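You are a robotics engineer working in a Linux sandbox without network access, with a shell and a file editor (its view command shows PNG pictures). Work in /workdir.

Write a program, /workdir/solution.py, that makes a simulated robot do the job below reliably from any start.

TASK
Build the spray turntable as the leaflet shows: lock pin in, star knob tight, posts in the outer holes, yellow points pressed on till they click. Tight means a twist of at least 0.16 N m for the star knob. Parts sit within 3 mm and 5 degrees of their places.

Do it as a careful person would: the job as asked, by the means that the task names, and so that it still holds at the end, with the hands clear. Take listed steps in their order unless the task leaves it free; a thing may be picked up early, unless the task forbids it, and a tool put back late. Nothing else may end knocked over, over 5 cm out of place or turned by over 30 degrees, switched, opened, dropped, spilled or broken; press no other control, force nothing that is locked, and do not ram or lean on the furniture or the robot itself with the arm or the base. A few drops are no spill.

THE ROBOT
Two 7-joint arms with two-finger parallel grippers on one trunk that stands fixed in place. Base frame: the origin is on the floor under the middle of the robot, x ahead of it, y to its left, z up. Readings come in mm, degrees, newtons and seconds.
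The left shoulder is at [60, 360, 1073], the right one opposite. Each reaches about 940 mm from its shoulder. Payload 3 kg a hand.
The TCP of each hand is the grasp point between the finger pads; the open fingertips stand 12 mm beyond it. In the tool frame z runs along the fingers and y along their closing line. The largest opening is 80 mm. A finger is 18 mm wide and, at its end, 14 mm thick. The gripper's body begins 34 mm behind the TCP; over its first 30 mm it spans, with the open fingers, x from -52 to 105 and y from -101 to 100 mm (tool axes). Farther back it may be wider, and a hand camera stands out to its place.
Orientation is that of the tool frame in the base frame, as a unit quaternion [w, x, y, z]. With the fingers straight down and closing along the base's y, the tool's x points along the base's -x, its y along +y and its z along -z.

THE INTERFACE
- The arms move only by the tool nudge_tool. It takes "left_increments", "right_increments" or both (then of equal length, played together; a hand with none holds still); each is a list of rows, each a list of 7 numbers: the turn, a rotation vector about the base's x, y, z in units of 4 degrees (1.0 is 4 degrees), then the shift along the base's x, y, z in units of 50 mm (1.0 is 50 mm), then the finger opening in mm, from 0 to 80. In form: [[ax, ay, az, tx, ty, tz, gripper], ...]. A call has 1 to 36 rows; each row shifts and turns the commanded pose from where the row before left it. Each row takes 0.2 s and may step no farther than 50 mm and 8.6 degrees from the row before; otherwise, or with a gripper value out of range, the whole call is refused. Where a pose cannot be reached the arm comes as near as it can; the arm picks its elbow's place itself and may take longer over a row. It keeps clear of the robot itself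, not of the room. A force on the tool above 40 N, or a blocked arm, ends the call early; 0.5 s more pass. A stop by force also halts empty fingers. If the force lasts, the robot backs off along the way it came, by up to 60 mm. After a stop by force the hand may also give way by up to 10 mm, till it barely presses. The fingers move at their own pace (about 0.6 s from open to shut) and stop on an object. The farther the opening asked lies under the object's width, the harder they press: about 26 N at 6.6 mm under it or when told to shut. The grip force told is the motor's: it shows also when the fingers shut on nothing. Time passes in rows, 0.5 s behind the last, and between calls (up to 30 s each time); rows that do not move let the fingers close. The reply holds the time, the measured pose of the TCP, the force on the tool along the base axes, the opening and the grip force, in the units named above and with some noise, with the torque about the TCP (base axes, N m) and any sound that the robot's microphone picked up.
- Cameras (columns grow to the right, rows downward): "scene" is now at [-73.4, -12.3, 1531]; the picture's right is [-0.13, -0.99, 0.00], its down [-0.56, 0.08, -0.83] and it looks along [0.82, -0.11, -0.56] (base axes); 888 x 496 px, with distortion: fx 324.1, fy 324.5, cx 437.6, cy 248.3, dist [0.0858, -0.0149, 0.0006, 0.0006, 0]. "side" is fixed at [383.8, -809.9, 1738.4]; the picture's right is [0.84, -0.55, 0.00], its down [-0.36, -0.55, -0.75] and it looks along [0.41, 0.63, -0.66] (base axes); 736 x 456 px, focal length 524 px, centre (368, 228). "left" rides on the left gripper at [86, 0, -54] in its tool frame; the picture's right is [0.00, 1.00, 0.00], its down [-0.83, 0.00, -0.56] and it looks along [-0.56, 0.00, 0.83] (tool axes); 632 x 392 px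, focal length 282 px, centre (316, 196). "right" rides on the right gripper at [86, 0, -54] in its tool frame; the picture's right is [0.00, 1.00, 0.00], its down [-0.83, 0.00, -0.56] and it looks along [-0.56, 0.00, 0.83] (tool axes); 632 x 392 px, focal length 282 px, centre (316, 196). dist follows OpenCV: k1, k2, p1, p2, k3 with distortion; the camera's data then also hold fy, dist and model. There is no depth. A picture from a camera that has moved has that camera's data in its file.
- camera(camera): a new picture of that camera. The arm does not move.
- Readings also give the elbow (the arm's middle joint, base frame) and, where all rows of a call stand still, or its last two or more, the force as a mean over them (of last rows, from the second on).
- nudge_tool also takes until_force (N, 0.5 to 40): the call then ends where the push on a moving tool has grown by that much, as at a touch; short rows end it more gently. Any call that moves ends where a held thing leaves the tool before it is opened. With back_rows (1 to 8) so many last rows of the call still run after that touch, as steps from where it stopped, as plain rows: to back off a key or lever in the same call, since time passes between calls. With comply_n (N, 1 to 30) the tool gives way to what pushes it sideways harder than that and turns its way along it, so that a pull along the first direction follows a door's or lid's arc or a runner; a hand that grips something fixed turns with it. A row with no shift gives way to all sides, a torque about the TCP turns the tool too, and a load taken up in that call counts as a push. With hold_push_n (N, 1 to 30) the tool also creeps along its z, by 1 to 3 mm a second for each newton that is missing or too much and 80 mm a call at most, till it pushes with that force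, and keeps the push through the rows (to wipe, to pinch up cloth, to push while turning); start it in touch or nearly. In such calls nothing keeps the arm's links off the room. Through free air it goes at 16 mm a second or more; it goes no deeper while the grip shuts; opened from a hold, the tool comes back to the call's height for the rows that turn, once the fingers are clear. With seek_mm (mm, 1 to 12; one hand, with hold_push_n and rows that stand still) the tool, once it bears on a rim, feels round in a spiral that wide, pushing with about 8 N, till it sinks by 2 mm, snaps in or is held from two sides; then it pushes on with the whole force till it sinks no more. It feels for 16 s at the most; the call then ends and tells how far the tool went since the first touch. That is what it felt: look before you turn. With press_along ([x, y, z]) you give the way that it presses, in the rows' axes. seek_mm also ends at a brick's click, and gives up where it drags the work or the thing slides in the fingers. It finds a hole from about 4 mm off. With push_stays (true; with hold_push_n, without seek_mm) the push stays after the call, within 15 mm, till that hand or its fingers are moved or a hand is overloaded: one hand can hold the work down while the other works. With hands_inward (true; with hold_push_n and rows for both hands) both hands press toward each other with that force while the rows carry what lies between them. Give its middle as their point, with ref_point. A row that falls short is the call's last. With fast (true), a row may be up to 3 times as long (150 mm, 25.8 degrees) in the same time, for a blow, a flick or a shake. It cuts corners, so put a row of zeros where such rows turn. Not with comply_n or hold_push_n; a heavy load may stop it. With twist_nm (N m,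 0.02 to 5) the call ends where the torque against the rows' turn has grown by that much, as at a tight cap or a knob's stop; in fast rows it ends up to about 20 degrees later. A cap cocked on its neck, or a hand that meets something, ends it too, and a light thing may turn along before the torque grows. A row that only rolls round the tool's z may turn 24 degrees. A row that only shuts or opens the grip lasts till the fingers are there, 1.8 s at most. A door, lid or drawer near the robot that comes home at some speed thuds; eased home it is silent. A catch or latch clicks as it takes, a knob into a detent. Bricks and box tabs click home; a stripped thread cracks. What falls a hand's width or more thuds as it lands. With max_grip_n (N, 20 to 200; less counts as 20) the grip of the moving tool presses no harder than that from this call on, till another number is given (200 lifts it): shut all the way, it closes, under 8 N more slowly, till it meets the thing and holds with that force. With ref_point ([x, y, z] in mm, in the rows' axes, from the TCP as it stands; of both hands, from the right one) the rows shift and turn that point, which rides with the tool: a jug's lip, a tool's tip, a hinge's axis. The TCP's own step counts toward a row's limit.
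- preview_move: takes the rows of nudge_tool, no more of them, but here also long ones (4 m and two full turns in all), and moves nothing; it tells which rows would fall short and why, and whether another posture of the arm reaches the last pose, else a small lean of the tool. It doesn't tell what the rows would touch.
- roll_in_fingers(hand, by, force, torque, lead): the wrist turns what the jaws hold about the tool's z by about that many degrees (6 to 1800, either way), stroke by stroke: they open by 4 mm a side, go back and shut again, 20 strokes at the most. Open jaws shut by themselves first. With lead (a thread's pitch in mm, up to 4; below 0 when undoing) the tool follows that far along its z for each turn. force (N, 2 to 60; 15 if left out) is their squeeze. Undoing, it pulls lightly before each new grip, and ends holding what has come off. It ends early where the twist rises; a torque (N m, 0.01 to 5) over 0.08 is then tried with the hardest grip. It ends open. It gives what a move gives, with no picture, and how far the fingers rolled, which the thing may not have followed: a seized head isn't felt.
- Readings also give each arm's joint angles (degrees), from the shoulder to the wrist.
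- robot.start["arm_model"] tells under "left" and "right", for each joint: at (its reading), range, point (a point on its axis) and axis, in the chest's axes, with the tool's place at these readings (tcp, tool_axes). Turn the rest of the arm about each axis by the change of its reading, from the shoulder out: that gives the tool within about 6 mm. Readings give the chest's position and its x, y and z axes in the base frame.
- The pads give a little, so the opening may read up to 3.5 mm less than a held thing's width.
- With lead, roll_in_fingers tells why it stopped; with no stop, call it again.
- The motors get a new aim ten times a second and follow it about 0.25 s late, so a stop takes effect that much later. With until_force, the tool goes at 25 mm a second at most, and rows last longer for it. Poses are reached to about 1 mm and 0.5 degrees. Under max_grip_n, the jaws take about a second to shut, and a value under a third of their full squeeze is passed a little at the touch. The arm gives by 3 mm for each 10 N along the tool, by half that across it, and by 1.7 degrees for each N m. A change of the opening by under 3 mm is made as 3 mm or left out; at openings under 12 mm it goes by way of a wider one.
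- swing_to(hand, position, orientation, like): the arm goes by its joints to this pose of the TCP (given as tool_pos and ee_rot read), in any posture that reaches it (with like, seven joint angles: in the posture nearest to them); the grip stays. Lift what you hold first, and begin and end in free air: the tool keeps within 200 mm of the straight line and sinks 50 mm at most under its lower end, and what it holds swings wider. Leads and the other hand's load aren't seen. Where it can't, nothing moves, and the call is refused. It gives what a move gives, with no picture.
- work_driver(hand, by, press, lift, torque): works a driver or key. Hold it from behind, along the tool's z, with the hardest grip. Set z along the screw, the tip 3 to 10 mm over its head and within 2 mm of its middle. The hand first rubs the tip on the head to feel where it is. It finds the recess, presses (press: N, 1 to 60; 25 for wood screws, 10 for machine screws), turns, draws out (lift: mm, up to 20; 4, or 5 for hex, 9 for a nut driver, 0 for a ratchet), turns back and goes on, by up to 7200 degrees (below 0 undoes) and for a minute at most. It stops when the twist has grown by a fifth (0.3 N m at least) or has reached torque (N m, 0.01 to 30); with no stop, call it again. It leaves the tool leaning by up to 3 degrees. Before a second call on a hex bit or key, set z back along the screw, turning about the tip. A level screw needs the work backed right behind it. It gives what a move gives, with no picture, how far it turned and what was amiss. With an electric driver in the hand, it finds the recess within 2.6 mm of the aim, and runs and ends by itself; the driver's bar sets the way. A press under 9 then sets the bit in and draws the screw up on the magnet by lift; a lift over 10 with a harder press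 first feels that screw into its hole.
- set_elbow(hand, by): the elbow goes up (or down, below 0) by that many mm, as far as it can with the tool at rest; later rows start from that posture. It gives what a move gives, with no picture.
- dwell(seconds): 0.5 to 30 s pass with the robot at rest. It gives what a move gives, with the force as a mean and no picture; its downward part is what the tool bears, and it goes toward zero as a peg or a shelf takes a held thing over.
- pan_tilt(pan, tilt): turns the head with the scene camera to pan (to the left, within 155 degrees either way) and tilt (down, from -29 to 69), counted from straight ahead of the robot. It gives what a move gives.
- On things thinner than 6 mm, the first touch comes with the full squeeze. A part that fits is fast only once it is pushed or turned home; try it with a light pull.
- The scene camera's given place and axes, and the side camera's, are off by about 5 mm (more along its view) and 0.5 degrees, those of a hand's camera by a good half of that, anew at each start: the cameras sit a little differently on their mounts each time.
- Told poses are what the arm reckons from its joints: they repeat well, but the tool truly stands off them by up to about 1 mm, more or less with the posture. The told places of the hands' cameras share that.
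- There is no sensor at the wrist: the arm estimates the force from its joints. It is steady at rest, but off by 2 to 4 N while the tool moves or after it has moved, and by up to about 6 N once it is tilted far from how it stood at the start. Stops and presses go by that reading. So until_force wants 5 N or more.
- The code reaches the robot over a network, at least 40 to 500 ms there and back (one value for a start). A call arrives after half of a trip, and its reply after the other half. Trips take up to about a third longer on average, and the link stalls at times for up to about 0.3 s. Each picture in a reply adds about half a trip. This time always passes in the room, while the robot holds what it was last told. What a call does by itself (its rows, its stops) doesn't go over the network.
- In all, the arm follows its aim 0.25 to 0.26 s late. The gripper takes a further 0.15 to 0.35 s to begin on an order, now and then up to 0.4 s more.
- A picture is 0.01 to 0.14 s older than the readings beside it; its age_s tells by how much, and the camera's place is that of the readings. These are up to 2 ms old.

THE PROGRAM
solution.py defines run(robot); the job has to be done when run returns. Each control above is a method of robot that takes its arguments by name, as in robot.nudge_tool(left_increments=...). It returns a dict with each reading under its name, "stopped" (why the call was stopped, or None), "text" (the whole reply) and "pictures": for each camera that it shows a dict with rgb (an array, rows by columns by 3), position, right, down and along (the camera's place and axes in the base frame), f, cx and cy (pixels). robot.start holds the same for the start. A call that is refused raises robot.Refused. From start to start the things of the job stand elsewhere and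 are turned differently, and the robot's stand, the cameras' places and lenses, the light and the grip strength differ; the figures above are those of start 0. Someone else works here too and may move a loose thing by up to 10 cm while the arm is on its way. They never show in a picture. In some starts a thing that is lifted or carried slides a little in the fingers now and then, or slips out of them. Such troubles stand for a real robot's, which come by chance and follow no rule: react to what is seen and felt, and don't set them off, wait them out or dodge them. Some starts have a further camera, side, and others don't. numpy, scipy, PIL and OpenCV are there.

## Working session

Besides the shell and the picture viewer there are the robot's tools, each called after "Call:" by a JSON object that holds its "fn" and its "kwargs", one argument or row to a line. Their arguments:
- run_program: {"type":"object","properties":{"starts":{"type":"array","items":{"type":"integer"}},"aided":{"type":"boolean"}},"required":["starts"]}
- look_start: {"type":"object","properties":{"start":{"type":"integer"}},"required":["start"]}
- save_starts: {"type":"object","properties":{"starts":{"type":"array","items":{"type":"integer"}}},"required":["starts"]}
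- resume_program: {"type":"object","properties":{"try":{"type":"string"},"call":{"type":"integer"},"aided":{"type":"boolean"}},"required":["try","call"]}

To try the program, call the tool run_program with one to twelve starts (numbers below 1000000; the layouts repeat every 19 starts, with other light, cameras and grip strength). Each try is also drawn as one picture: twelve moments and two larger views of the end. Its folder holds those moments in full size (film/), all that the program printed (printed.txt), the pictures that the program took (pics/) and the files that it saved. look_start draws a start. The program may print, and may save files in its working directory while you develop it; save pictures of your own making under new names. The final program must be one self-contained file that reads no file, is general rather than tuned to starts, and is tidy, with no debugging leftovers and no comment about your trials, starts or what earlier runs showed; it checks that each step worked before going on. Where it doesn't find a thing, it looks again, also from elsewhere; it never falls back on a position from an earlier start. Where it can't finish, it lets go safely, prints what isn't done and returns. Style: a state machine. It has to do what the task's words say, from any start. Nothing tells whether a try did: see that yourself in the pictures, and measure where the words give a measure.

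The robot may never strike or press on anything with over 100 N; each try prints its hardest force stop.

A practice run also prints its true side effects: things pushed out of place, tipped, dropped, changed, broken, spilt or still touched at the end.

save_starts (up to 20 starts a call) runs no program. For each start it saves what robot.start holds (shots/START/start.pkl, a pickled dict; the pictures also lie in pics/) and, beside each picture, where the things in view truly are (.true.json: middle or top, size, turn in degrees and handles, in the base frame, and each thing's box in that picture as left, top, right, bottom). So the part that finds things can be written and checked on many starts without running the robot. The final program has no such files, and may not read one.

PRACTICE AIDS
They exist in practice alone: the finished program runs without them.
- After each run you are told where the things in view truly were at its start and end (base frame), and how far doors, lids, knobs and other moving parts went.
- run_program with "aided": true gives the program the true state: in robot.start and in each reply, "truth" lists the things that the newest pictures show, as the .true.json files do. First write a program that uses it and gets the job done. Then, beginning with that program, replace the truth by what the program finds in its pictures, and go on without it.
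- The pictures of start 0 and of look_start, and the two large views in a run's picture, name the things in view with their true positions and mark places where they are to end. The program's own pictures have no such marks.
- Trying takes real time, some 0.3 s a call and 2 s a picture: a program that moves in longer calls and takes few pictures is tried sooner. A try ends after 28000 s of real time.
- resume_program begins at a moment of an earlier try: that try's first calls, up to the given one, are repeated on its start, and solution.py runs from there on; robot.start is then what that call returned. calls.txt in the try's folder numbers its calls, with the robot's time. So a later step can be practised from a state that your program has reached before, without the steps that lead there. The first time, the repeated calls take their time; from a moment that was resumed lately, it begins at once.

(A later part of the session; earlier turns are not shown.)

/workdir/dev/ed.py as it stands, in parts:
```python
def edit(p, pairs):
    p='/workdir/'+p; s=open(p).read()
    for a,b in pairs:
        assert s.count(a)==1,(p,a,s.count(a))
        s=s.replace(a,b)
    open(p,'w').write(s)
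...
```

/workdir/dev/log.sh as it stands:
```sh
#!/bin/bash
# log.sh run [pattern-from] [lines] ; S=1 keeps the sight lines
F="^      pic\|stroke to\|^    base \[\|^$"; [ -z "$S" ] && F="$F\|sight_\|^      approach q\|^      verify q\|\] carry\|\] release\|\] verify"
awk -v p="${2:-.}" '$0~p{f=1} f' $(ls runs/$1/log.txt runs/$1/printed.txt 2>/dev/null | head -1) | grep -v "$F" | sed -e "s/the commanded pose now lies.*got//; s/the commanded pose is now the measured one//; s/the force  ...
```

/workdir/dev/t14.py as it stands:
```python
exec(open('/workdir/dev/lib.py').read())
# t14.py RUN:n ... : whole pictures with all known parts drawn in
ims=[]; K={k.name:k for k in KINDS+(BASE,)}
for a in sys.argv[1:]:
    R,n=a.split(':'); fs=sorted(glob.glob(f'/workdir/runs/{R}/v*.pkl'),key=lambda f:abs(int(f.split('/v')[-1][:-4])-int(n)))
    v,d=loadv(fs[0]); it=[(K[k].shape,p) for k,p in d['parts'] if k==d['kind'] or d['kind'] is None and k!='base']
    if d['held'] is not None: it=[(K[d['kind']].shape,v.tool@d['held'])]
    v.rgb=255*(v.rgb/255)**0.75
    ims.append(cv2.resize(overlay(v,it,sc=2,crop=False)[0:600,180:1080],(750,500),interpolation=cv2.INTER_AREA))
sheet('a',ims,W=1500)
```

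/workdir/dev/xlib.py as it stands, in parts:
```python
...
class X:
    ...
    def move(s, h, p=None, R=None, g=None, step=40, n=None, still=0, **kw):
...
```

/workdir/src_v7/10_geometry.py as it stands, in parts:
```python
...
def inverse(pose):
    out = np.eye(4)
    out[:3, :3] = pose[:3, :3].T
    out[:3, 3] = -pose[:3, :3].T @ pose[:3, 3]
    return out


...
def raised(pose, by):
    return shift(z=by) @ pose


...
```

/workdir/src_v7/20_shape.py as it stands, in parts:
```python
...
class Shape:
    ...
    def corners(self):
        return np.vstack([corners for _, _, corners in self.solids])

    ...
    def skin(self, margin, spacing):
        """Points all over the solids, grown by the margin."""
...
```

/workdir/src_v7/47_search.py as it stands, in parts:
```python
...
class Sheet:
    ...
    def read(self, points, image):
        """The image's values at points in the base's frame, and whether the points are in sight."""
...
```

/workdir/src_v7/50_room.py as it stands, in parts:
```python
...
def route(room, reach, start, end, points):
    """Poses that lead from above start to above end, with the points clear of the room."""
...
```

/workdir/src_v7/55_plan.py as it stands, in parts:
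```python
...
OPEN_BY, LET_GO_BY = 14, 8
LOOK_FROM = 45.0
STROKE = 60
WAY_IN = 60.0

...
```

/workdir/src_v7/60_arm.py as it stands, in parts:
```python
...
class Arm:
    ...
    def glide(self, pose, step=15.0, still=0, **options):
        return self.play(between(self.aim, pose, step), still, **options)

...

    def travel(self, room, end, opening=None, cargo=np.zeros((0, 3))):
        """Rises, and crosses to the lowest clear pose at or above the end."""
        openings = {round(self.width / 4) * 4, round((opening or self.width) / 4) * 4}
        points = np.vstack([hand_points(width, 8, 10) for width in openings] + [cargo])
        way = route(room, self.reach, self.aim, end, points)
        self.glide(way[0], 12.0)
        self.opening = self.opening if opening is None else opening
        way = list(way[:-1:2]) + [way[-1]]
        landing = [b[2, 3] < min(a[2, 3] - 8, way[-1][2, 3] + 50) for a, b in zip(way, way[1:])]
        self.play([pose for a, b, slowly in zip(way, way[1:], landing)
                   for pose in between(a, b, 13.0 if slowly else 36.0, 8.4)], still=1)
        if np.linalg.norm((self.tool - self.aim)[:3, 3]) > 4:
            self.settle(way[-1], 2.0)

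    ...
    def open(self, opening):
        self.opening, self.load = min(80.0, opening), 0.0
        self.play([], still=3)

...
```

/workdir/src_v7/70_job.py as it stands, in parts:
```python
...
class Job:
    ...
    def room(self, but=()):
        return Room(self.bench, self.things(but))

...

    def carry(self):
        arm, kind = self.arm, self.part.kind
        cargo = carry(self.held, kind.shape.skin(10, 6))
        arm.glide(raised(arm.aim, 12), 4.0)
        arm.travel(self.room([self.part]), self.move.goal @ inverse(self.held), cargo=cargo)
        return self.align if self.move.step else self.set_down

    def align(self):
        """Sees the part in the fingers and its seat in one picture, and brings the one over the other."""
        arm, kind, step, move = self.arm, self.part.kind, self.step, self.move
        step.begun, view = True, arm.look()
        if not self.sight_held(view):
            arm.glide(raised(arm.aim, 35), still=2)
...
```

```bash
cd /workdir && S=1 dev/log.sh 027_start90 "" 50 | cut -c1-200 | head -40; python3 dev/t14.py 027_start90:65 027_start90:89 027_start90:112 027_start90:136
```

```text
[0 t0 c2.3] find_base 
 DROPS {3: 0.8644921208096701, 7: 0.4005957810009478, 13: 0.7016791505831046, -1: 0}
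[36 t52 c3.8] find_cameras 
[62 t84 c24.1] survey 
 platter [125.76 315.76 17.85] lean 0 
 roller [-78.59 269.2 14. ] lean 90 
 roller [-78.27 210.97 14. ] lean 90 
 roller [-78.33 327.27 14. ] lean 90 
 roller [-78.92 386.23 14. ] lean 90 
 star knob [ -8.67 262.52 13.28] lean 0 
 post [ 26.72 -276. 23. ] lean 0 
 post [ -29.57 -275.76 23. ] lean 0 
 post [ 82.86 -276.26 23. ] lean 0 
 post [ -85.85 -275.45 23. ] lean 0 
 point [ 27.09 -212.56 17. ] lean 0 
 point [ 83.53 -212.77 17. ] lean 0 
 point [ -29.3 -212.32 17. ] lean 0 
 point [ -85.52 -212.15 17. ] lean 0 
 lock pin [ -7.79 200.15 24. ] lean 0 
 bushing [ -8.98 385.81 20. ] lean 0 
 washer [ -8.75 327.72 9. ] lean 0 
 long arm [ 48.03 -395.87 9. ] lean 0 
 short arm [ 13.96 -335.99 9. ] lean 0 
 SEARCH platter 0.40; platter 0.40; platter 0.40; platter 0.61; roller 0.58; roller 0.57; roller 0.62; roller 0.64; star knob 0.71; post 0.63; post 0.67; post 0.64; post 0.67; point 0.91; po
[62 t84 c0.4] choose == roller 1 in its fork: right cost 1.3 grip [3. 0. 0.] yaw 0 lean 0 -> yaw 0 lean 0
 approach q0.66 d [-0.87 -0.61 0. ] r [ 0. 0. -1.23]
[65 t114 c0.2] approach 
[70 t122 c0.0] grasp w 27.2 gf 27 q [ 39. 20. 4. 104. -2. 56. 45.]
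[73 t127 c0.1] carry 
 sight_held q0.71 d [-0.28 -0.01 0. ] r [-0. 0.32 0.05]
 sight_host q0.29 d [-0.56 -0.85 -0.19] r [-0. 0. -0.01]
[79 t132 c0.1] align inhand [ 0.07 -0. 0.11 -0. 0.32 -0.05] seat [-0.56 -0.86 -0.19]
 sight_held q0.00 d [ 0. -0. 0.] r [-0. 0. -0.]
 sight_held q0.05 d [-10.86 -0.62 5.7 ] r [-0.05 2.57 0.02]
 sight_held q0.08 d [-12.1 -0.42 9.66] r [-0.03 2.31 -0. ]
[81 t137 c0.3] insert inhand [ 0.07 -0. 0.11 -0. 0.32 -0.05] seat [-0.56 -0.86 -0.19] at [0.34 0.12 0.26] q [ 23. 20. -3. 100. 1. 59. 19.]
[85 t144 c0.0] release 
 sight_host q0.32 d [-0.37 -0.78 -0.17] r [-0. 0. -0.01]
 verify q0.64 d [-0.04 0.12 0.37] r [-0.01 0.17 -0.29]
done: roller 1 in its fork
```

View /workdir/pics/a.png

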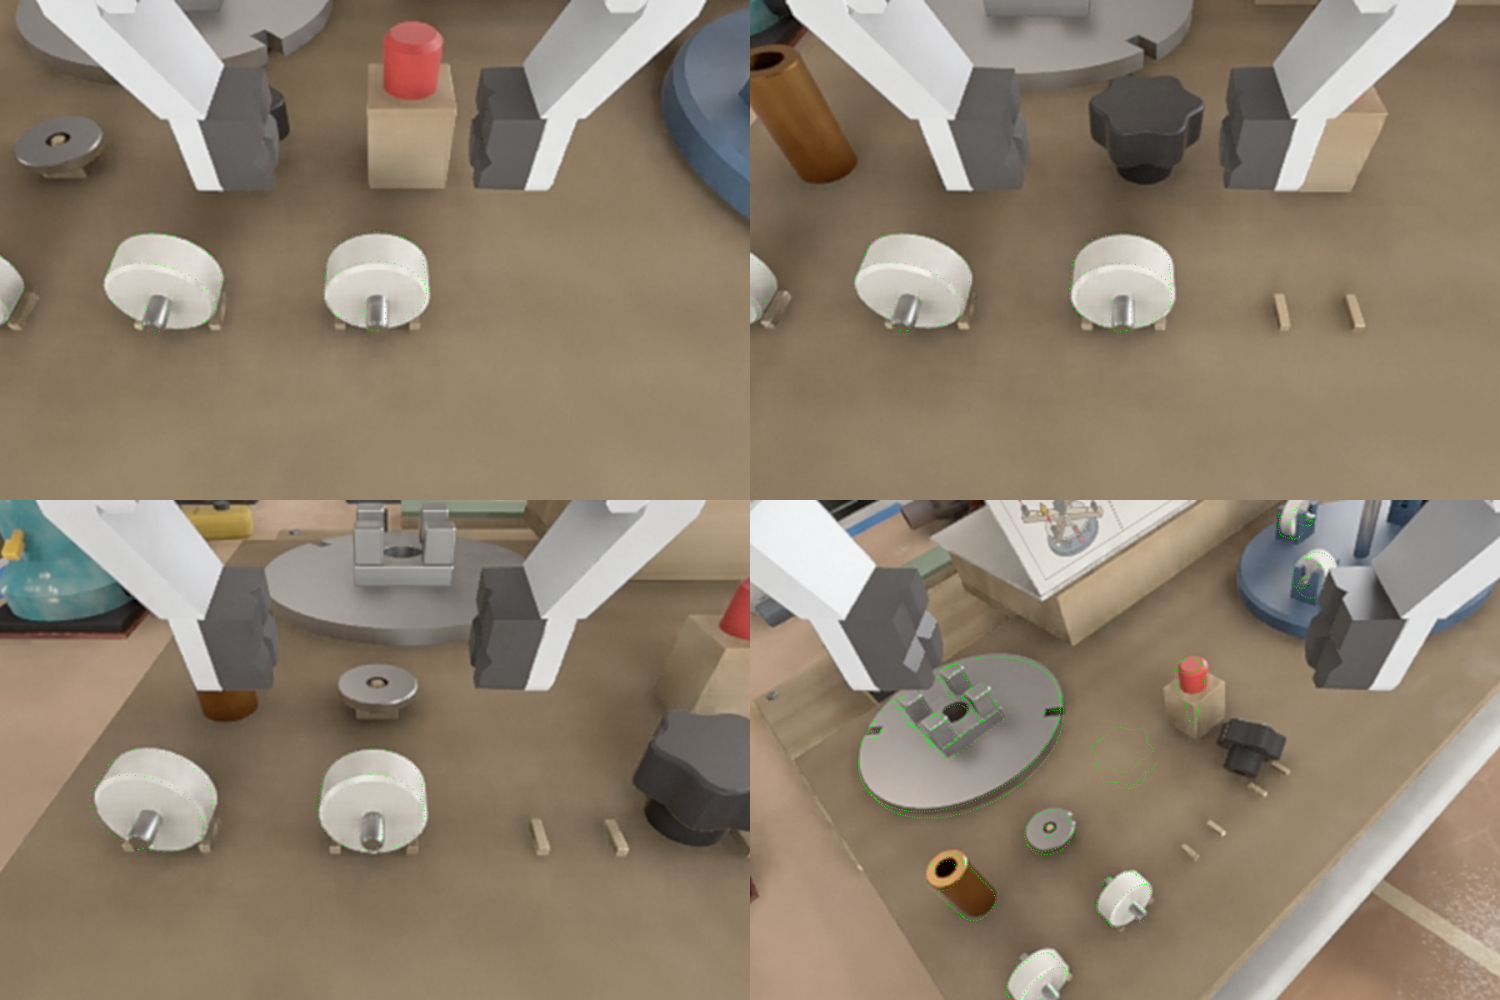

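```bash
cd /workdir && grep -i -h "hardest" runs/027_start90/printed.txt runs/027_start*/calls.txt | head; tail -5 runs/027_start90/printed.txt | cut -c1-300; for r in runs/0*; do f=$r/log.txt; [ -f $f ] && grep -B3 "left the fingers" $f | grep -v "pic\|sight" | sed "s|^|$(basename $r) |" | cut -c1-230; done | grep "#" | sed -e "s/the commanded pose.*measured one//" | head -60
```

```text
no grasp suits the long arm as it lies
no grasp suits the long arm as it lies
no grasp suits the long arm as it lies
giving up: long arm in the hub did not work in 14 tries
not done: long arm in the hub; short arm in the hub; washer on the spi
018_start41       #186 [] ['stopped in row 3 (left hand): the held thing left the tool; '] [730.0, 330.2, 1017.7] [-0.5, -0.5, 0.3]
018_start41       #212 [] ['stopped in row 3 (left hand): the held thing left the tool; '] [734.2, 329.9, 1017.1] [0.2, -1.6, 0.2]
018_start43       #932 [] ['stopped in row 4 (right hand): the held thing left the tool; '] [730.0, -79.4, 1108.3] [0.8, -0.2, -1.2]
018_start43       #987 [] ['stopped in row 1 (left hand): the held thing left the tool; '] [746.8, -62.0, 1103.1] [1.1, 2.3, 1.4]
018_start52       #253 [] ['stopped in row 6 (right hand): the held thing left the tool; '] [572.4, -69.5, 1091.1] [0.0, 0.4, 1.2]
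018_start55       #485 [] ['stopped in row 2 (right hand): the held thing left the tool; '] [683.4, -360.1, 1037.3] [0.9, 0.5, -1.3]
019_start40       #179 [] ['stopped in row 3 (right hand): the held thing left the tool; '] [608.2, -423.2, 1017.0] [0.9, -1.5, -1.1]
019_start40       #622 [] ['heard: thud', 'stopped in row 4 (right hand): the held thing left the tool; '] [137.8, -592.7, 1095.2] [0.0, -2.6, 1.1]
019_start46       #996 [] ['stopped in row 3 (right hand): the held thing left the tool; '] [805.3, -306.3, 1057.7] [-2.3, -0.4, 0.7]
019_start59       #374 ['twist_nm'] ['stopped in row 9 (right hand): the torque grew by the amount asked; '] [304.3, -556.2, 1088.5] [3.6, 3.1, 1.2]
019_start59       #378 ['twist_nm'] ['stopped in row 13 (right hand): the torque grew by the amount asked; '] [301.6, -556.6, 1087.9] [-1.2, 8.9, -3.9]
019_start59       #632 [] ['stopped in row 7 (right hand): the held thing left the tool; '] [297.6, -566.5, 1111.6] [0.1, -0.5, -0.3]
019_start59       #1058 [] ['stopped in row 10 (right hand): the held thing left the tool; '] [303.1, -563.2, 1107.9] [0.1, -0.1, -0.7]
019_start61       #1390 [] ['stopped in row 2 (right hand): the held thing left the tool; '] [596.5, -50.0, 1107.3] [0.3, -0.4, -1.2]
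019_start61       #1419 [] ['stopped in row 4 (left hand): the held thing left the tool; '] [601.1, -32.9, 1108.8] [-2.7, -1.7, 0.6]
019_start61       #1487 [] ['stopped in row 2 (right hand): the held thing left the tool; '] [601.2, -33.1, 1109.5] [-0.9, 1.2, -0.2]
019_start61       #1515 [] ['stopped in row 3 (right hand): the held thing left the tool; '] [605.8, -34.9, 1109.1] [0.9, -0.8, -0.9]
019_start61       #1546 [] ['stopped in row 5 (left hand): the held thing left the tool; '] [604.7, -33.7, 1109.4] [-2.7, -0.7, -0.3]
019_start64       #493 [] ['stopped in row 2 (right hand): the force on the tool passed its limit at 43 N (the readings are from after the stop); '] [655.2, -85.6, 1107.0] [-3.6, -1.3, 3.6
024_start67       #164 [] ['stopped in row 4 (left hand): the held thing left the tool; '] [597.1, 172.1, 1046.1] [-1.2, -0.5, -1.1]
024_start68       #241 ['hold_push_n', 'seek_mm', 'press_along'] ['the left tool went since the first touch: [0.0, 0.9, 0.3]', 'stopped in row 3 (left hand): the held thing left the tool; 
024_start71       #202 [] ['stopped in row 17 (left hand): the held thing left the tool; '] [594.6, -53.7, 1109.0] [1.2, -2.4, 3.3]
027_start96       #546 [] ['stopped in row 9 (right hand): the held thing left the tool; '] [677.1, -126.5, 1063.5] [-0.2, -3.1, 1.7]
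```

```bash
cd /workdir && cat > /tmp/e1.py <<'EOF'
exec(open('/workdir/dev/ed.py').read())
edit('src/70_job.py',[('''    def carry(self):
        arm, kind = self.arm, self.part.kind
        cargo = carry(self.held, kind.shape.skin(10, 6))
        arm.glide(raised(arm.aim, 12), 4.0)
        arm.travel(self.room([self.part]), self.move.goal @ inverse(self.held), cargo=cargo)
''','''    def carry(self):
        """Keeps the part higher than any loose one is tall: they may not all be where they were seen."""
        arm, shape = self.arm, self.part.kind.shape

        def aloft(tool):
            lowest = carry(tool @ self.held, shape.corners())[:, 2].min()
            return raised(tool, max(self.bench[2, 3] + TALLEST - lowest, 0))

        arm.glide(raised(arm.aim, 12), 4.0)
        arm.travel(self.room([self.part]), aloft(self.move.goal @ inverse(self.held)),
                   cargo=carry(self.held, shape.skin(10, 6)), start=aloft(arm.aim))
''')])
edit('src/60_arm.py',[('''    def travel(self, room, end, opening=None, cargo=np.zeros((0, 3))):''','''    def travel(self, room, end, opening=None, cargo=np.zeros((0, 3)), start=None):'''),
('route(room, self.reach, self.aim, end, points)','route(room, self.reach, self.aim if start is None else start, end, points)')])
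edit('src/55_plan.py',[('LOOK_FROM = 45.0\n','LOOK_FROM = 45.0\nTALLEST = 48.0\n')])
EOF
python3 /tmp/e1.py; python3 dev/build.py final; awk 'length>120{print FILENAME": "FNR}' src/*.py; cat src/30_kit.py
```

```text
2254 lines
# ----------------------------------------------------------------------------
# The kit. The base's frame lies on the board under the spindle, with the red
# socket at 225 degrees; the parts' frames have z along their holes or axles.
# ----------------------------------------------------------------------------

DOWN = turn(y=180)
SAME = np.eye(4)
SOCKET = turn(z=225) @ shift(73)
BASE_RADIUS, BASE_TOP = 95.0, 16.0
THREAD_PITCH, THREAD_START, KNOB_HOME = 1.25, 94.0, 86.0


def base_shape():
    shape = Shape().round([(95, 4), (95, 14.2), (94.4, BASE_TOP)], rings=(2,))
    side = [(11, 16), (11, 40.7), (5.2, 40.7), (3.3, 38), (3.3, 29.5)]
    cheek = side + [(-y, z) for y, z in side[::-1]]
    for angle, xs in itertools.product(range(0, 360, 90), ((50.5, 55.5), (68.5, 73.5))):
        at = turn(z=angle)
        for x in xs:
            shape.loop([(x, y, z) for y, z in cheek], at)
        for y, z in cheek:
            shape.line((xs[0], y, z), (xs[1], y, z), at)
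        shape.box(xs, (-11, 11), (16, 29.5), at, False)
        shape.box(xs, (4, 11), (16, 40.7), at, False).box(xs, (-11, -4), (16, 40.7), at, False)
    shape.round([(6, 16), (6, 80)], rings=(0,)).round([(4, 80), (4, 96), (3.2, 97.4)], rings=(2,))
    shape.round([(9, 16), (9, 40.3)], rings=(0, 1), at=SOCKET).ring(4.2, 40.5, SOCKET)
    return shape.loop([(60.7, -23.2, 16.2), (75, -23.2, 16.2), (75, 23.2, 16.2), (60.7, 23.2, 16.2)], turn(z=135))


def platter_shape():
    shape = Shape().round([(80, 0), (80, 8)], rings=(0, 1)).box((-26, 26), (-26, 26), (8, 18)).ring(11.4, 18)
    for x, y in itertools.product(((13, 26), (-26, -13)), ((10.5, 26), (-26, -10.5))):
        shape.box(x, y, (18, 35.7))
    for at in (turn(z=45), turn(z=225)):
        notch = [(80, -4.4, 8), (67.6, -4.4, 8), (67.6, 4.4, 8), (80, 4.4, 8)]
        for a, b in zip(notch, notch[1:]):
            shape.line(a, b, at)
    return shape


def bar_shape(length, width, holes, notch, web):
    """An arm of the cross; between its halves only the web (from z, to z) is left."""
    shape, half = Shape(), width / 2
    for at in (SAME, turn(z=180)):
        shape.box((notch, length / 2), (-half, half), (0, 18), at, False)
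        cut = [(0, web[0]), (notch, web[0]), (notch, 0)] if web[0] else [(0, 0)]
        top = [(notch, 18), (notch, web[1]), (0, web[1])] if web[1] < 18 else [(0, 18)]
        side = cut + [(length / 2, 0), (length / 2, 18)] + top
        for y, (a, b) in itertools.product((-half, half), zip(side, side[1:])):
            shape.line((a[0], y, a[1]), (b[0], y, b[1]), at)
        for x, z in side[1:-1]:
            shape.line((x, -half, z), (x, half, z), at)
        for x in holes:
            shape.ring(4.2, 18, at @ shift(x)).ring(4.2, 0, at @ shift(x))
    return shape.box((-notch, notch), (-half, half), web, edges=False).ring(6.3, web[1]).ring(6.3, web[0])


def knob_shape():
    shape = Shape().round([(10, 0), (10.8, 1), (11, 14.5)], rings=(1,))
    rim = [toward(a) * (18 + 1.7 * math.cos(math.radians(6 * a))) for a in range(0, 360, 6)]
    for z in (14.5, 26.55):
        shape.loop([p + UP * z for p in rim])
    for angle in (0, 60, 120):
        lobes = [(19.5, -2), (19.5, 2), (14, 7.7), (-14, 7.7), (-19.5, 2), (-19.5, -2), (-14, -7.7), (14, -7.7)]
        shape.prism(lobes, (14.5, 26.55), turn(z=angle))
    return shape


def block(half, height):
    return Shape().box((-half, half), (-half, half), (0, height))


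def turns(step):
    return [turn(z=a) for a in range(0, 360, step)]


def both_ways(spins, middle):
    return spins + [spin @ shift(z=middle) @ turn(y=180) @ shift(z=-middle) for spin in spins]


@dataclass
class Hold:
    """A tool may point down the frame's z, tilted about its y, and close along that y on a line of the part."""
    cost: float
    frame: np.ndarray
    width: float
    line: tuple
    tilts: range = range(-140, 141, 10)


def by_the_sides(width, waist, costs, yaw=0):
    """Holds at several heights, each with its cost, on the waist that reaches from one z to another."""
    return [Hold(cost, shift(z=z) @ turn(z=yaw), width, (waist[0] * UP, waist[1] * UP)) for z, cost in costs.items()]


def by_the_ends(low, high, radius, tilts=range(1)):
    middle = (low + high) / 2
    return [Hold(3, shift(z=middle) @ turn(x=90), high - low, ((0, -radius, middle), (0, radius, middle)), tilts)]


def along_bar(width):
    return [Hold(x / 20 + z / 6 - 4.4, shift(x, 0, z), width, ((x, 0, 0), (x, 0, 18)), range(-40, 41, 10))
            for x in (42, 55, 70) for z in (14, 17)]


@dataclass(eq=False)
class Kind:
    """A sort of part.

    spins turn the part into itself; doubts hardly change its outline. It can lie at its leans.
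    lead is the way from its first touch to its seat; the hand may stop by slack short of that
    seat, or let it go by drop above it; one that catches does so within that slack. It is handed
    out on a stand, raised. Its tail, from the origin on, lacks its colour.
    """
    name: str
    shape: Shape
    colour: str
    width: float
    holds: list
    spins: list
    leans: tuple
    lead: float
    slack: float = 2.5
    drop: float = 0.0
    catches: bool = False
    stand: Shape = None
    raised: float = 0.0
    tail: float = 0.0
    doubts: list = field(default_factory=grid)

    def __post_init__(self):
        poses = [turn(x=lean) for lean in self.leans]
        self.rests = [raised(pose, -carry(pose, self.shape.corners())[:, 2].min()) for pose in poses]
        self.middle = (self.shape.corners().min(0) + self.shape.corners().max(0)) / 2
        self.size = np.linalg.norm(self.shape.corners() - self.middle, axis=1).max()
        self.is_round = len(self.spins) > 12


def alike(kind, a, b, distance, degrees):
    """Whether two poses of a part differ by no more than this, apart from turns into itself."""
    cosine = max(np.trace(a[:3, :3].T @ b[:3, :3] @ spin[:3, :3]) - 1 for spin in kind.spins) / 2
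    near = np.linalg.norm(carry(a, kind.middle) - carry(b, kind.middle)) <= distance
    return near and cosine >= math.cos(math.radians(degrees))


BASE = Kind("base", base_shape(), "blue", 0, [], [SAME], (0,), lead=0)
ROLLER = Kind(
    "roller", Shape().round([(13.2, -6), (14, -5.2), (14, 5.2), (13.2, 6)], rings=(1, 2))
    .round([(2.2, -15), (2.85, -14.4), (2.85, 14.4), (2.2, 15)], rings=(0, 3)),
    "white", 28, [Hold(0, turn(y=90), 28, (-5.2 * UP, 5.2 * UP), range(-80, 81, 10))] + by_the_ends(-15, 15, 2),
    both_ways(turns(10), 0), (90, 39.3), lead=23, slack=3, drop=9)
BUSHING = Kind(
    "bushing", Shape().round([(10.3, 0), (10.8, 0.5), (10.8, 39.5), (10.3, 40)], rings=(1, 2))
    .ring(6.1, 40).ring(6.1, 0),
    "bronze", 22, by_the_sides(22, (0.5, 39.5), {40: 0, 35: 0.3, 28: 1, 20: 1.5}) + by_the_ends(0, 40, 10),
    both_ways(turns(15), 20), (0, 90), lead=81, drop=25)
PLATTER = Kind(
    "platter", platter_shape(), "steel", 52,
    [hold for yaw in (0, 90) for hold in by_the_sides(52, (8, 35.7), {22: 0, 25: 0.3}, yaw)],
    turns(180), (0,), lead=51, catches=True, doubts=grid(rz=range(0, 180, 6)))
PIN = Kind(
    "lock pin", Shape().round([(2.2, 0), (3.85, 4), (3.85, 29.8)], rings=(0,))
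    .round([(8.9, 29.8), (8.9, 44.2), (7.05, 46)], rings=(0, 2)),
    "red", 18, by_the_sides(18, (30, 44.2), {43: 0, 38: 0.3, 33: 1}),
    turns(15), (100, 90, 180), lead=30, stand=block(14, 31), raised=1, tail=30)
LONG_ARM = Kind(
    "long arm", bar_shape(300, 24, (95, 132), 10.5, (0, 9)), "beech", 24, along_bar(24),
    turns(180), (0, 90, 180), lead=33, drop=12, doubts=grid(x=range(-140, 141, 7)))
SHORT_ARM = Kind(
    "short arm", bar_shape(220, 20, (60, 94), 12.5, (9, 18)), "walnut", 20, along_bar(20),
    turns(180), (0, 90, 180), lead=33, drop=12, doubts=grid(x=range(-49, 50, 7)))
WASHER = Kind(
    "washer", Shape().round([(14.5, 0), (14.7, 0.2), (14.7, 3.8), (14.5, 4)], rings=(1, 2)).ring(4.2, 4).ring(4.2, 0),
    "steel", 30, by_the_sides(30, (0.4, 3.6), {7: 0, 9.7: 1.5}),
    both_ways(turns(15), 2), (0,), lead=15, drop=9, stand=block(8, 7), raised=7)
KNOB = Kind(
    "star knob", knob_shape(), "black", 36,
    by_the_sides(36, (14, 26.8), {23: 0, 20: 0.3, 15: 2}) + by_the_sides(40, (14, 26.8), {20: 6}, 90)
    + [hold for yaw in (0, 30) for hold in by_the_sides(22, (0, 14), {3: 3}, yaw)]
    + by_the_ends(0, 26.8, 9, range(0, 60, 15)),
    turns(60), (0, 62, 90, 180, 105), lead=4, slack=2, doubts=grid(rz=range(0, 60, 15)))
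POST = Kind(
    "post", Shape().round([(2.7, 0), (3.9, 2), (3.9, 14)])
    .round([(10, 14.4), (10, 34.4), (8.5, 35.8)], rings=(0, 1))
    .round([(3.9, 35.8), (3.9, 41.5), (2.8, 44)], rings=(2,)),
    "black", 20, by_the_sides(20, (14.2, 34.4), {29: 0, 32: 0.5, 25: 0.3, 21: 0.6}) + by_the_ends(0, 44, 2.5),
    turns(15), (90,), lead=14, slack=1.8, stand=block(14, 15), raised=1)
CONE = Kind(
    "point", Shape().round([(12, 0), (12, 12.8), (0.9, 34)], rings=(0,)),
    "yellow", 24, by_the_sides(24, (0, 12.8), {13: 0, 10: 0.2, 6: 0.6}) + by_the_ends(0, 34, 1),
    turns(15), (0, 90, 117.6), lead=8, slack=3)
CHOCKS = block(14, 1.5)
KINDS = (PLATTER, ROLLER, KNOB, POST, CONE, PIN, BUSHING, WASHER, LONG_ARM, SHORT_ARM)


@dataclass(eq=False)
class Part:
    """A thing on the bench; once it is mounted, its pose is counted from its host."""
    kind: Kind
    local: np.ndarray
    host: "Part" = None

    @property
    def pose(self):
        return self.local if self.host is None else self.host.pose @ self.local

    @property
    def middle(self):
        return carry(self.pose, self.kind.middle)


@dataclass(eq=False)
class Step:
    """A picture of the leaflet: a part goes to its seat on the part of an earlier step."""
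    name: str
    kind: Kind
    host: "Step"
    seat: np.ndarray
    part: Part = None
    tries: int = 0
    begun: bool = False  # a part has been brought over the seat
    threaded: bool = False  # the knob has been felt to follow its thread
    secured: bool = False  # the knob is tight, or the point has clicked

    @property
    def place(self):
        return self.host.part.pose @ self.seat

    @property
    def home(self):
        """Where the part ends up on its host; for the knob that is at the end of the thread."""
        return shift(z=KNOB_HOME) if self.kind is KNOB else self.seat

    @property
    def final(self):
        return self.host.part.pose @ self.home

    def holds(self, pose, height):
        """Whether a part in this pose sits in its seat, by no more than the height above it."""
        offset = carry(pose, self.kind.middle) - carry(self.final, self.kind.middle)
        spins_freely = self.kind in (KNOB, PLATTER)
        upright = alike(self.kind, pose, self.final, 99, 31 if spins_freely else 9)
        upright = upright and (lean_of(pose) < 8 or not spins_freely)
        return upright and np.linalg.norm(offset[:2]) < 3.5 and -3 < offset[2] < height


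def leaflet_steps(base):
    foot = Step("base", BASE, None, SAME, base)
    platter = Step("platter on the bushing", PLATTER, foot, shift(z=46))
    long_arm = Step("long arm in the hub", LONG_ARM, platter, shift(z=18) @ turn(z=90))
    short_arm = Step("short arm in the hub", SHORT_ARM, platter, shift(z=18))
    holes = [(short_arm, 94), (long_arm, 132), (long_arm, -132), (short_arm, -94)]
    posts = [Step(f"post {i + 1} in its outer hole", POST, arm, shift(x, 0, 4)) for i, (arm, x) in enumerate(holes)]
    forks = [turn(z=angle) @ shift(62, 0, 32) @ turn(y=90) for angle in (0, 90, 270, 180)]
    return [
        *(Step(f"roller {i + 1} in its fork", ROLLER, foot, seat) for i, seat in enumerate(forks)),
        Step("bushing on the spindle", BUSHING, foot, shift(z=BASE_TOP)),
        platter,
        Step("lock pin in", PIN, foot, SOCKET @ shift(z=24)),
        long_arm,
        short_arm,
        Step("washer on the spindle", WASHER, foot, shift(z=82)),
        Step("star knob tight", KNOB, foot, shift(z=THREAD_START)),
        *posts,
        *(Step(f"point {i + 1} clicked on", CONE, post, shift(z=36)) for i, post in enumerate(posts)),
    ]
```

Call:
{"fn": "run_program", "kwargs": {
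  "starts": [94,95]
}}

```text
start 94: the program ran to its end; ended at 1444 s after 874 calls; force stops 0; side effects: none; picture: runs/028_start94/film.png
truly, at the start (base frame, mm): nylon roller middle [625.0, 300.0, 990.0], turned -89.0 degrees; nylon roller middle [625.0, 242.0, 990.0], turned -89.0 degrees; nylon roller middle [625.0, 184.0, 990.0], turned -89.0 degrees; nylon roller middle [625.0, 126.0, 990.0], turned -89.0 degrees; bronze bushing middle [695.0, 300.0, 996.0], turned -90.0 degrees; platter middle [830.0, 230.0, 994.0], turned -90.0 degrees; long arm middle [755.0, -480.0, 985.0], turned 0.0 degrees; short arm middle [720.0, -420.0, 985.0], turned 0.0 degrees; thick washer middle [695.0, 242.0, 985.0], turned -90.0 degrees; lock pin middle [695.0, 115.0, 1000.0], turned -90.0 degrees; riser post middle [620.0, -360.0, 999.0], turned -90.0 degrees; riser post middle [676.0, -360.0, 999.0], turned -90.0 degrees; riser post middle [732.0, -360.0, 999.0], turned -90.0 degrees; riser post middle [788.0, -360.0, 999.0], turned -90.0 degrees; star knob middle [695.0, 177.0, 989.0], turned -90.0 degrees; cone point middle [620.0, -297.0, 993.0], turned -90.0 degrees
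truly, at the end (base frame, mm): nylon roller middle [705.0, -22.0, 1008.0], turned 180.0 degrees; nylon roller middle [643.0, -84.0, 1008.0], turned -90.0 degrees; nylon roller middle [705.0, -147.0, 1008.0], turned 180.0 degrees; nylon roller middle [767.0, -85.0, 1008.0], turned -90.0 degrees; bronze bushing middle [705.0, -85.0, 1012.0], turned -120.0 degrees; platter middle [705.0, -84.0, 1040.0], turned -91.0 degrees; long arm middle [705.0, -84.0, 1048.0], turned 89.0 degrees; short arm middle [705.0, -84.0, 1048.0], turned 178.0 degrees; thick washer middle [705.0, -84.0, 1059.0], turned -100.0 degrees; lock pin middle [653.0, -136.0, 1023.0], turned -121.0 degrees; riser post middle [799.0, -87.0, 1065.0], turned -90.0 degrees; riser post middle [611.0, -82.0, 1065.0], turned -150.0 degrees; riser post middle [703.0, -216.0, 1065.0], turned -75.0 degrees; riser post middle [707.0, 47.0, 1065.0], turned -61.0 degrees; star knob middle [705.0, -85.0, 1075.0], turned -128.0 degrees; cone point middle [707.0, 47.0, 1097.0], turned -72.0 degrees
done: roller 1 in its fork
done: roller 2 in its fork
done: roller 3 in its fork
done: roller 4 in its fork
done: bushing on the spindle
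done: platter on the bushing
done: lock pin in
done: long arm in the hub
done: short arm in the hub
done: washer on the spindle
the knob holds against 0.49 N m
done: star knob tight
done: post 1 in its outer hole
done: post 2 in its outer hole
done: post 3 in its outer hole
done: post 4 in its outer hole
done: point 1 clicked on
done: point 2 clicked on
done: point 3 clicked on
done: point 4 clicked on
the turntable is built

start 95: the program ran to its end; ended at 1474 s after 846 calls; force stops 0; side effects: none; picture: runs/028_start95/film.png
truly, at the start (base frame, mm): nylon roller middle [675.0, 300.0, 990.0], turned -89.0 degrees; nylon roller middle [675.0, 242.0, 990.0], turned -89.0 degrees; nylon roller middle [675.0, 184.0, 990.0], turned -89.0 degrees; nylon roller middle [675.0, 126.0, 990.0], turned -89.0 degrees; bronze bushing middle [745.0, 300.0, 996.0], turned -90.0 degrees; platter middle [880.0, 230.0, 994.0], turned -90.0 degrees; long arm middle [805.0, -480.0, 985.0], turned 0.0 degrees; short arm middle [770.0, -420.0, 985.0], turned 0.0 degrees; thick washer middle [745.0, 242.0, 985.0], turned -90.0 degrees; lock pin middle [745.0, 115.0, 1000.0], turned -90.0 degrees; riser post middle [670.0, -360.0, 999.0], turned -90.0 degrees; riser post middle [726.0, -360.0, 999.0], turned -90.0 degrees; riser post middle [782.0, -360.0, 999.0], turned -90.0 degrees; riser post middle [838.0, -360.0, 999.0], turned -90.0 degrees; star knob middle [745.0, 177.0, 989.0], turned -90.0 degrees; cone point middle [670.0, -297.0, 993.0], turned -90.0 degrees
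truly, at the end (base frame, mm): nylon roller middle [755.0, -23.0, 1008.0], turned 0.0 degrees; nylon roller middle [692.0, -85.0, 1008.0], turned -90.0 degrees; nylon roller middle [755.0, -147.0, 1008.0], turned -1.0 degrees; nylon roller middle [817.0, -85.0, 1008.0], turned 90.0 degrees; bronze bushing middle [755.0, -85.0, 1012.0], turned -109.0 degrees; platter middle [754.0, -84.0, 1040.0], turned -90.0 degrees; long arm middle [754.0, -85.0, 1049.0], turned 90.0 degrees; short arm middle [754.0, -85.0, 1048.0], turned 179.0 degrees; thick washer middle [755.0, -84.0, 1059.0], turned -97.0 degrees; lock pin middle [703.0, -136.0, 1023.0], turned -90.0 degrees; riser post middle [754.0, 47.0, 1066.0], turned -101.0 degrees; riser post middle [848.0, -85.0, 1065.0], turned -1.0 degrees; riser post middle [753.0, -217.0, 1066.0], turned -75.0 degrees; riser post middle [660.0, -84.0, 1066.0], turned -91.0 degrees; star knob middle [755.0, -85.0, 1075.0], turned -80.0 degrees; cone point middle [754.0, 47.0, 1097.0], turned -69.0 degrees
done: roller 1 in its fork
done: roller 2 in its fork
done: roller 3 in its fork
done: roller 4 in its fork
done: bushing on the spindle
done: platter on the bushing
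done: lock pin in
done: long arm in the hub
done: short arm in the hub
done: washer on the spindle
the knob holds against 0.62 N m
done: star knob tight
done: post 1 in its outer hole
done: post 2 in its outer hole
done: post 3 in its outer hole
done: post 4 in its outer hole
done: point 1 clicked on
done: point 2 clicked on
done: point 3 clicked on
done: point 4 clicked on
the turntable is built
```

```bash
cd /workdir && dev/log.sh 027_start86 "DEV DROP" 44 | grep -v "pushed_base" | cut -c1-170; echo ======; dev/log.sh 027_start88 "DEV DROP of point" 50 | grep -v "pushed_base" | cut -c1-170; echo =====; dev/log.sh 027_start93 "DEV DROP of long" 50 | grep -v "pushed_base" | cut -c1-170
```

```text
carry: DEV DROP of roller 1 in at [11. 77. 73.]
[77 t140 c0.0] recover 
[89 t152 c2.6] survey 
 roller [-41.21 55.37 14. ] lean 90 
 SEARCH roller 0.46 missing []
[89 t152 c0.2] choose == roller 1 in its fork: right cost 1.3 grip [3. 0. 0.] yaw -0 lean 0 -> yaw -0 lean 0
approach: the roller is not where it was
[93 t163 c0.0] recover 
[105 t175 c2.2] survey 
 roller [-63.23 304.91 13. ] lean 39 
 SEARCH roller 0.61 missing []
[105 t175 c0.3] choose == roller 2 in its fork: right cost 12.4 grip [ 4.21 0. -3.54] yaw -22 lean 11 -> yaw 90 lean 40
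[108 t181 c0.2] approach 
[115 t192 c0.0] grasp w 27.0 gf 39 q [ 50. 32. -1. 86. -11. 59. 74.]
[122 t204 c0.2] align inhand [-0.4 0.21 -0.62 0.01 -0.18 -0.02] seat [0.08 0.98 0.03]
[124 t208 c0.1] insert inhand [-0.45 0.13 -0.71 -0. -0.74 -0. ] seat [0.08 0.98 0.03] at [-0.07 0.43 -0.15] q [ 34. 30. 5. 85. -32. 93. -44.]
done: roller 2 in its fork
[129 t214 c0.2] choose == roller 1 in its fork: right cost 1.3 grip [3. 0. 0.] yaw -3 lean 0 -> yaw -0 lean 0
[132 t221 c0.2] approach 
[138 t231 c0.0] grasp w 27.0 gf 39 q [47. 36. 4. 79. -3. 66. 55.]
[144 t239 c0.1] align inhand [-0.4 0.03 -0.62 -0. 0.28 -0.03] seat [-0.41 1.06 -0.03]
 #145 ["row 20 (right hand): TOUCH; "] [666.5, -134.5, 1011.3] [0.5, -0.6, 1.6]
[146 t244 c0.2] insert inhand [-0.4 0.03 -0.62 -0. 0.28 -0.03] seat [-0.41 1.06 -0.03] at [ 0.59 -0.31 0.73] q [ 26. 20. -6. 100. 2. 59. 20.]
done: roller 1 in its fork
[151 t250 c0.1] choose == roller 3 in its fork: right cost 2.4 grip [2.95 0. 0.52] yaw 1 lean 10 -> yaw 90 lean 10
[154 t256 c0.2] approach 
[166 t272 c0.0] grasp w 27.2 gf 39 q [ 53. 42. 2. 70. -10. 63. 60.]
[174 t284 c0.2] align inhand [-0.07 0.06 -0.11 -0.06 -0.57 -0.35] seat [0.56 0.45 0.13]
 #175 ["row 20 (right hand): TOUCH; "] [604.7, -196.5, 1011.6] [-1.7, -0.1, 2.1]
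[176 t289 c0.2] insert inhand [ 0.02 0.04 0.03 -0.1 -0.06 -0.59] seat [0.56 0.45 0.13] at [-0.29 0.44 0.25] q [ 12. 6. 2. 121. 12. 51. -82.]
done: roller 3 in its fork
[181 t295 c0.1] choose 
no grasp suits the roller as it lies
[195 t329 c1.3] drag 
[207 t341 c2.8] survey 
======
carry: DEV DROP of point 4 clic at [-21. -86. 149.]
[812 t1353 c0.0] recover 
[824 t1365 c3.1] survey 
 SEARCH point 0.00; point 0.00; point 0.00; point 0.17; point 0.14; point 0.27 missing ['point']
[868 t1422 c8.0] survey 
 SEARCH point 0.00; point 0.18; point 0.21; point 0.28; point 0.11; point 0.12 missing ['point']
[868 t1422 c0.0] choose 
[912 t1485 c7.3] survey 
 point [338.15 549.29 16.99] lean 0 
 SEARCH point 0.00; point 0.32; point 0.12; point 0.30; point 0.10; point 0.07 missing []
[912 t1485 c0.1] choose 
no grasp suits the point as it lies
[912 t1485 c0.1] drag 
 JOINTS #922 nudge_tool left [ 142. -49. -122. 57. -49. 62. 31.]
 JOINTS #923 nudge_tool left [ 142. -50. -122. 57. -49. 62. 31.]
 JOINTS #925 nudge_tool left [ 142. -50. -122. 57. -49. 62. 31.]
 JOINTS #970 nudge_tool right [152. -50. -94. 68. -51. 100. -32.]
 JOINTS #971 nudge_tool right [152. -50. -94. 68. -51. 100. -32.]
 JOINTS #973 nudge_tool right [152. -50. -94. 68. -51. 100. -32.]
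 JOINTS #976 nudge_tool right [ 146. -28. -105. 86. -27. 86. 36.]
 JOINTS #977 nudge_tool right [ 146. -28. -105. 86. -27. 86. 36.]
[978 t1602 c6.9] survey 
 SEARCH point 0.27; point 0.14; point 0.00; point 0.26; point 0.16; point 0.11 missing ['point']
 JOINTS #979 nudge_tool right [ 146. -28. -105. 86. -27. 86. 36.]
 JOINTS #1002 nudge_tool left [145. -36. -99. 87. -39. 78. -29.]
 JOINTS #1003 nudge_tool left [145. -36. -99. 87. -39. 78. -29.]
 JOINTS #1005 nudge_tool left [145. -36. -99. 87. -39. 78. -29.]
[1036 t1708 c7.2] survey 
 SEARCH point 0.00; point 0.13; point 0.00; point 0.17; point 0.09; point 0.23 missing ['point']
[1036 t1708 c0.0] choose 
 JOINTS #1084 nudge_tool right [ 152. -42. -102. 74. -40. 95. 12.]
 JOINTS #1085 nudge_tool right [ 152. -42. -102. 74. -40. 95. 12.]
 JOINTS #1087 nudge_tool right [ 152. -42. -102. 74. -40. 95. 12.]
=====
carry: DEV DROP of long arm in at [-15. -14. 121.]
[312 t548 c0.0] recover 
[324 t564 c26.1] survey 
 long arm [ -7.79 -139.05 27.37] lean 129 
 SEARCH point 0.17; point 0.19; point 0.00; point 0.18; point 0.14; point 0.02; long arm 0.25; long arm 0.15; long arm 0.25; long arm 0.44; long arm 0.28; long arm 0.28 m
[368 t651 c24.6] survey 
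 point [ -26.77 -211.89 17. ] lean 0 
 SEARCH point 0.55; long arm 0.16; long arm 0.17; long arm 0.20; long arm 0.20; long arm 0.22; long arm 0.15 missing ['long arm']
[368 t651 c0.0] choose 
[412 t734 c25.3] survey 
 long arm [ -22.02 -109.19 62.07] lean 53 
 SEARCH long arm 0.17; long arm 0.22; long arm 0.08; long arm 0.25; long arm 0.63 missing []
[412 t734 c0.0] choose 
no grasp suits the long arm as it lies
[422 t780 c1.2] drag 
[480 t857 c25.6] survey 
 point [-108.98 -197.6 17. ] lean 0 
 SEARCH point 0.70; long arm 0.14; long arm 0.24; long arm 0.16; long arm 0.21; long arm 0.28; long arm 0.18 missing ['long arm']
 JOINTS #494 nudge_tool left [ 147. -25. -110. 86. -24. 86. 87.]
 JOINTS #495 nudge_tool left [ 147. -25. -110. 86. -24. 86. 87.]
 JOINTS #497 nudge_tool left [ 147. -25. -110. 86. -24. 86. 87.]
[528 t959 c28.5] survey 
 long arm [ 61.47 -27.06 29.31] lean 62 
 SEARCH long arm 0.16; long arm 0.26; long arm 0.14; long arm 0.19; long arm 0.33; long arm 0.22 missing []
[528 t959 c0.0] choose 
no grasp suits the long arm as it lies
[541 t1010 c1.2] drag 
[553 t1025 c30.0] survey 
 long arm [ -47.84 -109.07 59.61] lean 66 
 SEARCH long arm 0.24; long arm 0.24; long arm 0.24; long arm 0.28; long arm 0.27; long arm 0.57 missing []
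[553 t1025 c0.0] choose 
no grasp suits the long arm as it lies
```

```bash
cd /workdir && grep -h "DEV DROP" runs/027_start*/log.txt | cut -c17-; for r in 89 90; do dev/log.sh 027_start$r "DEV DROP of long" 24 | grep -v "pushed_base\|JOINTS" | cut -c1-150; echo =====; done; ls runs/027_start89/v*.pkl | tr '\n' ' ' | sed 's|runs/027_start89/||g'
```

```text
of roller 1 in  at [61. -1. 70.]
of washer on th at [ -4. 141. 107.]
of point 4 clic at [-49. -76. 133.]
of platter on t at [-13. 137. 107.]
of star knob ti at [ -2.  34. 121.]
of point 2 clic at [ -4.  40. 135.]
of roller 1 in  at [11. 77. 73.]
of roller 4 in  at [-71. 149.  40.]
of star knob ti at [ -4. 102. 115.]
of point 4 clic at [-95.   1. 135.]
of platter on t at [-14.  76. 133.]
of washer on th at [ -5. 164. 102.]
of point 4 clic at [-21. -86. 149.]
of roller 2 in  at [-33. 173.  74.]
of long arm in  at [ -6. -64. 128.]
of roller 4 in  at [-62.  21.  67.]
of long arm in  at [  52. -212.  140.]
of roller 2 in  at [-45. 247.  55.]
of washer on th at [ -3.  47. 115.]
of point 1 clic at [ 81. -21. 138.]
of platter on t at [-10.  46. 132.]
of short arm in at [-40.  -5. 124.]
of point 1 clic at [ 57. -42. 137.]
of roller 4 in  at [-69. 138.  40.]
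of long arm in  at [-15. -14. 121.]
of roller 2 in  at [-4. 68. 67.]
of post 2 in it at [ 41. -66. 113.]
of platter on t at [ 65. 163. 140.]
of short arm in at [  49. -150.  106.]
of point 3 clic at [  -7. -156.  135.]
carry: DEV DROP of long arm in at [ -6. -64. 128.]
[421 t684 c0.0] recover 
[477 t757 c11.5] survey 
 long arm [ -10.89 -156.93 12. ] lean 90 
 SEARCH point 0.00; point 0.00; point 0.00; point 0.20; point 0.17; point 0.19; long arm 0.65 missing ['point']
[521 t826 c6.6] survey 
 point [135.77 217.14 96.59] lean 83 
 SEARCH point 0.00; point 0.00; point 0.00; point 0.39; point 0.25; point 0.10 missing []
[521 t826 c0.0] choose 
no grasp suits the long arm as it lies
 #529 ["row 11 (right hand): TOUCH; "] [743.6, -192.4, 1012.5] [-4.3, -0.4, 5.2]
[532 t852 c0.9] drag 
[544 t864 c4.6] survey 
 long arm [ -17.8 -170.09 12. ] lean 90 
 SEARCH long arm 0.65 missing []
=====
carry: DEV DROP of long arm in at [ 52. -212. 140.]
[379 t613 c0.0] recover 
[403 t641 c1.0] follow_base moved [0. 0. 0.] yaw 0.0
[403 t641 c28.0] survey 
 post [ 30.48 -281.01 28.91] lean 19 
 point [ -78.32 -148.28 17. ] lean 0 
 long arm [ 8.72 -257.24 24.67] lean 92 
 SEARCH post 0.31; post 0.20; post 0.24; post 0.54; point 0.83; long arm 0.31; long arm 0.31; long arm 0.37; long arm 0.63 missing []
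[403 t641 c0.0] choose 
no grasp suits the long arm as it lies
[412 t688 c1.4] drag 
[436 t715 c1.0] follow_base moved [0. 0. 0.] yaw 0.0
=====
v006.pkl v010.pkl v014.pkl v018.pkl v024.pkl v028.pkl v032.pkl v036.pkl v040.pkl v044.pkl v048.pkl v054.pkl v058.pkl v062.pkl v067.pkl v077.pkl v090.pkl v094.pkl v098.pkl v103.pkl v114.pkl v121.pkl v126.pkl v131.pkl v151.pkl v155.pkl v159.pkl v162.pkl v175.pkl v182.pkl v187.pkl v193.pkl v203.pkl v208.pkl v213.pkl v232.pkl v236.pkl v240.pkl v243.pkl v254.pkl v261.pkl v266.pkl v269.pkl v277.pkl v282.pkl v287.pkl v290.pkl v293.pkl v302.pkl v307.pkl v317.pkl v320.pkl v331.pkl v335.pkl v346.pkl v351.pkl v356.pkl v361.pkl v365.pkl v369.pkl v384.pkl v388.pkl v392.pkl v396.pkl v400.pkl v404.pkl v407.pkl v425.pkl v429.pkl v433.pkl v439.pkl v443.pkl v447.pkl v451.pkl v455.pkl v461.pkl v465.pkl v469.pkl v473.pkl v477.pkl v483.pkl v487.pkl v491.pkl v495.pkl v499.pkl v505.pkl v509.pkl v513.pkl v517.pkl v521.pkl v536.pkl v540.pkl v544.pkl v558.pkl v562.pkl v566.pkl v581.pkl v585.pkl v589.pkl v602.pkl v606.pkl v610.pkl v616.pkl v620.pkl v624.pkl v628.pkl v632.pkl v638.pkl v642.pkl v646.pkl v650.pkl v654.pkl v668.pkl v672.pkl v676.pkl v693.pkl v697.pkl v701.pkl v705.pkl v709.pkl v713.pkl v727.pkl v731.pkl v735.pkl v749.pkl v753.pkl v757.pkl v763.pkl v769.pkl v775.pkl v779.pkl v783.pkl v790.pkl v794.pkl v798.pkl v802.pkl v806.pkl v821.pkl v825.pkl v829.pkl v833.pkl v837.pkl v841.pkl v856.pkl v860.pkl v864.pkl v879.pkl v883.pkl v887.pkl v891.pkl v895.pkl v899.pkl 
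```

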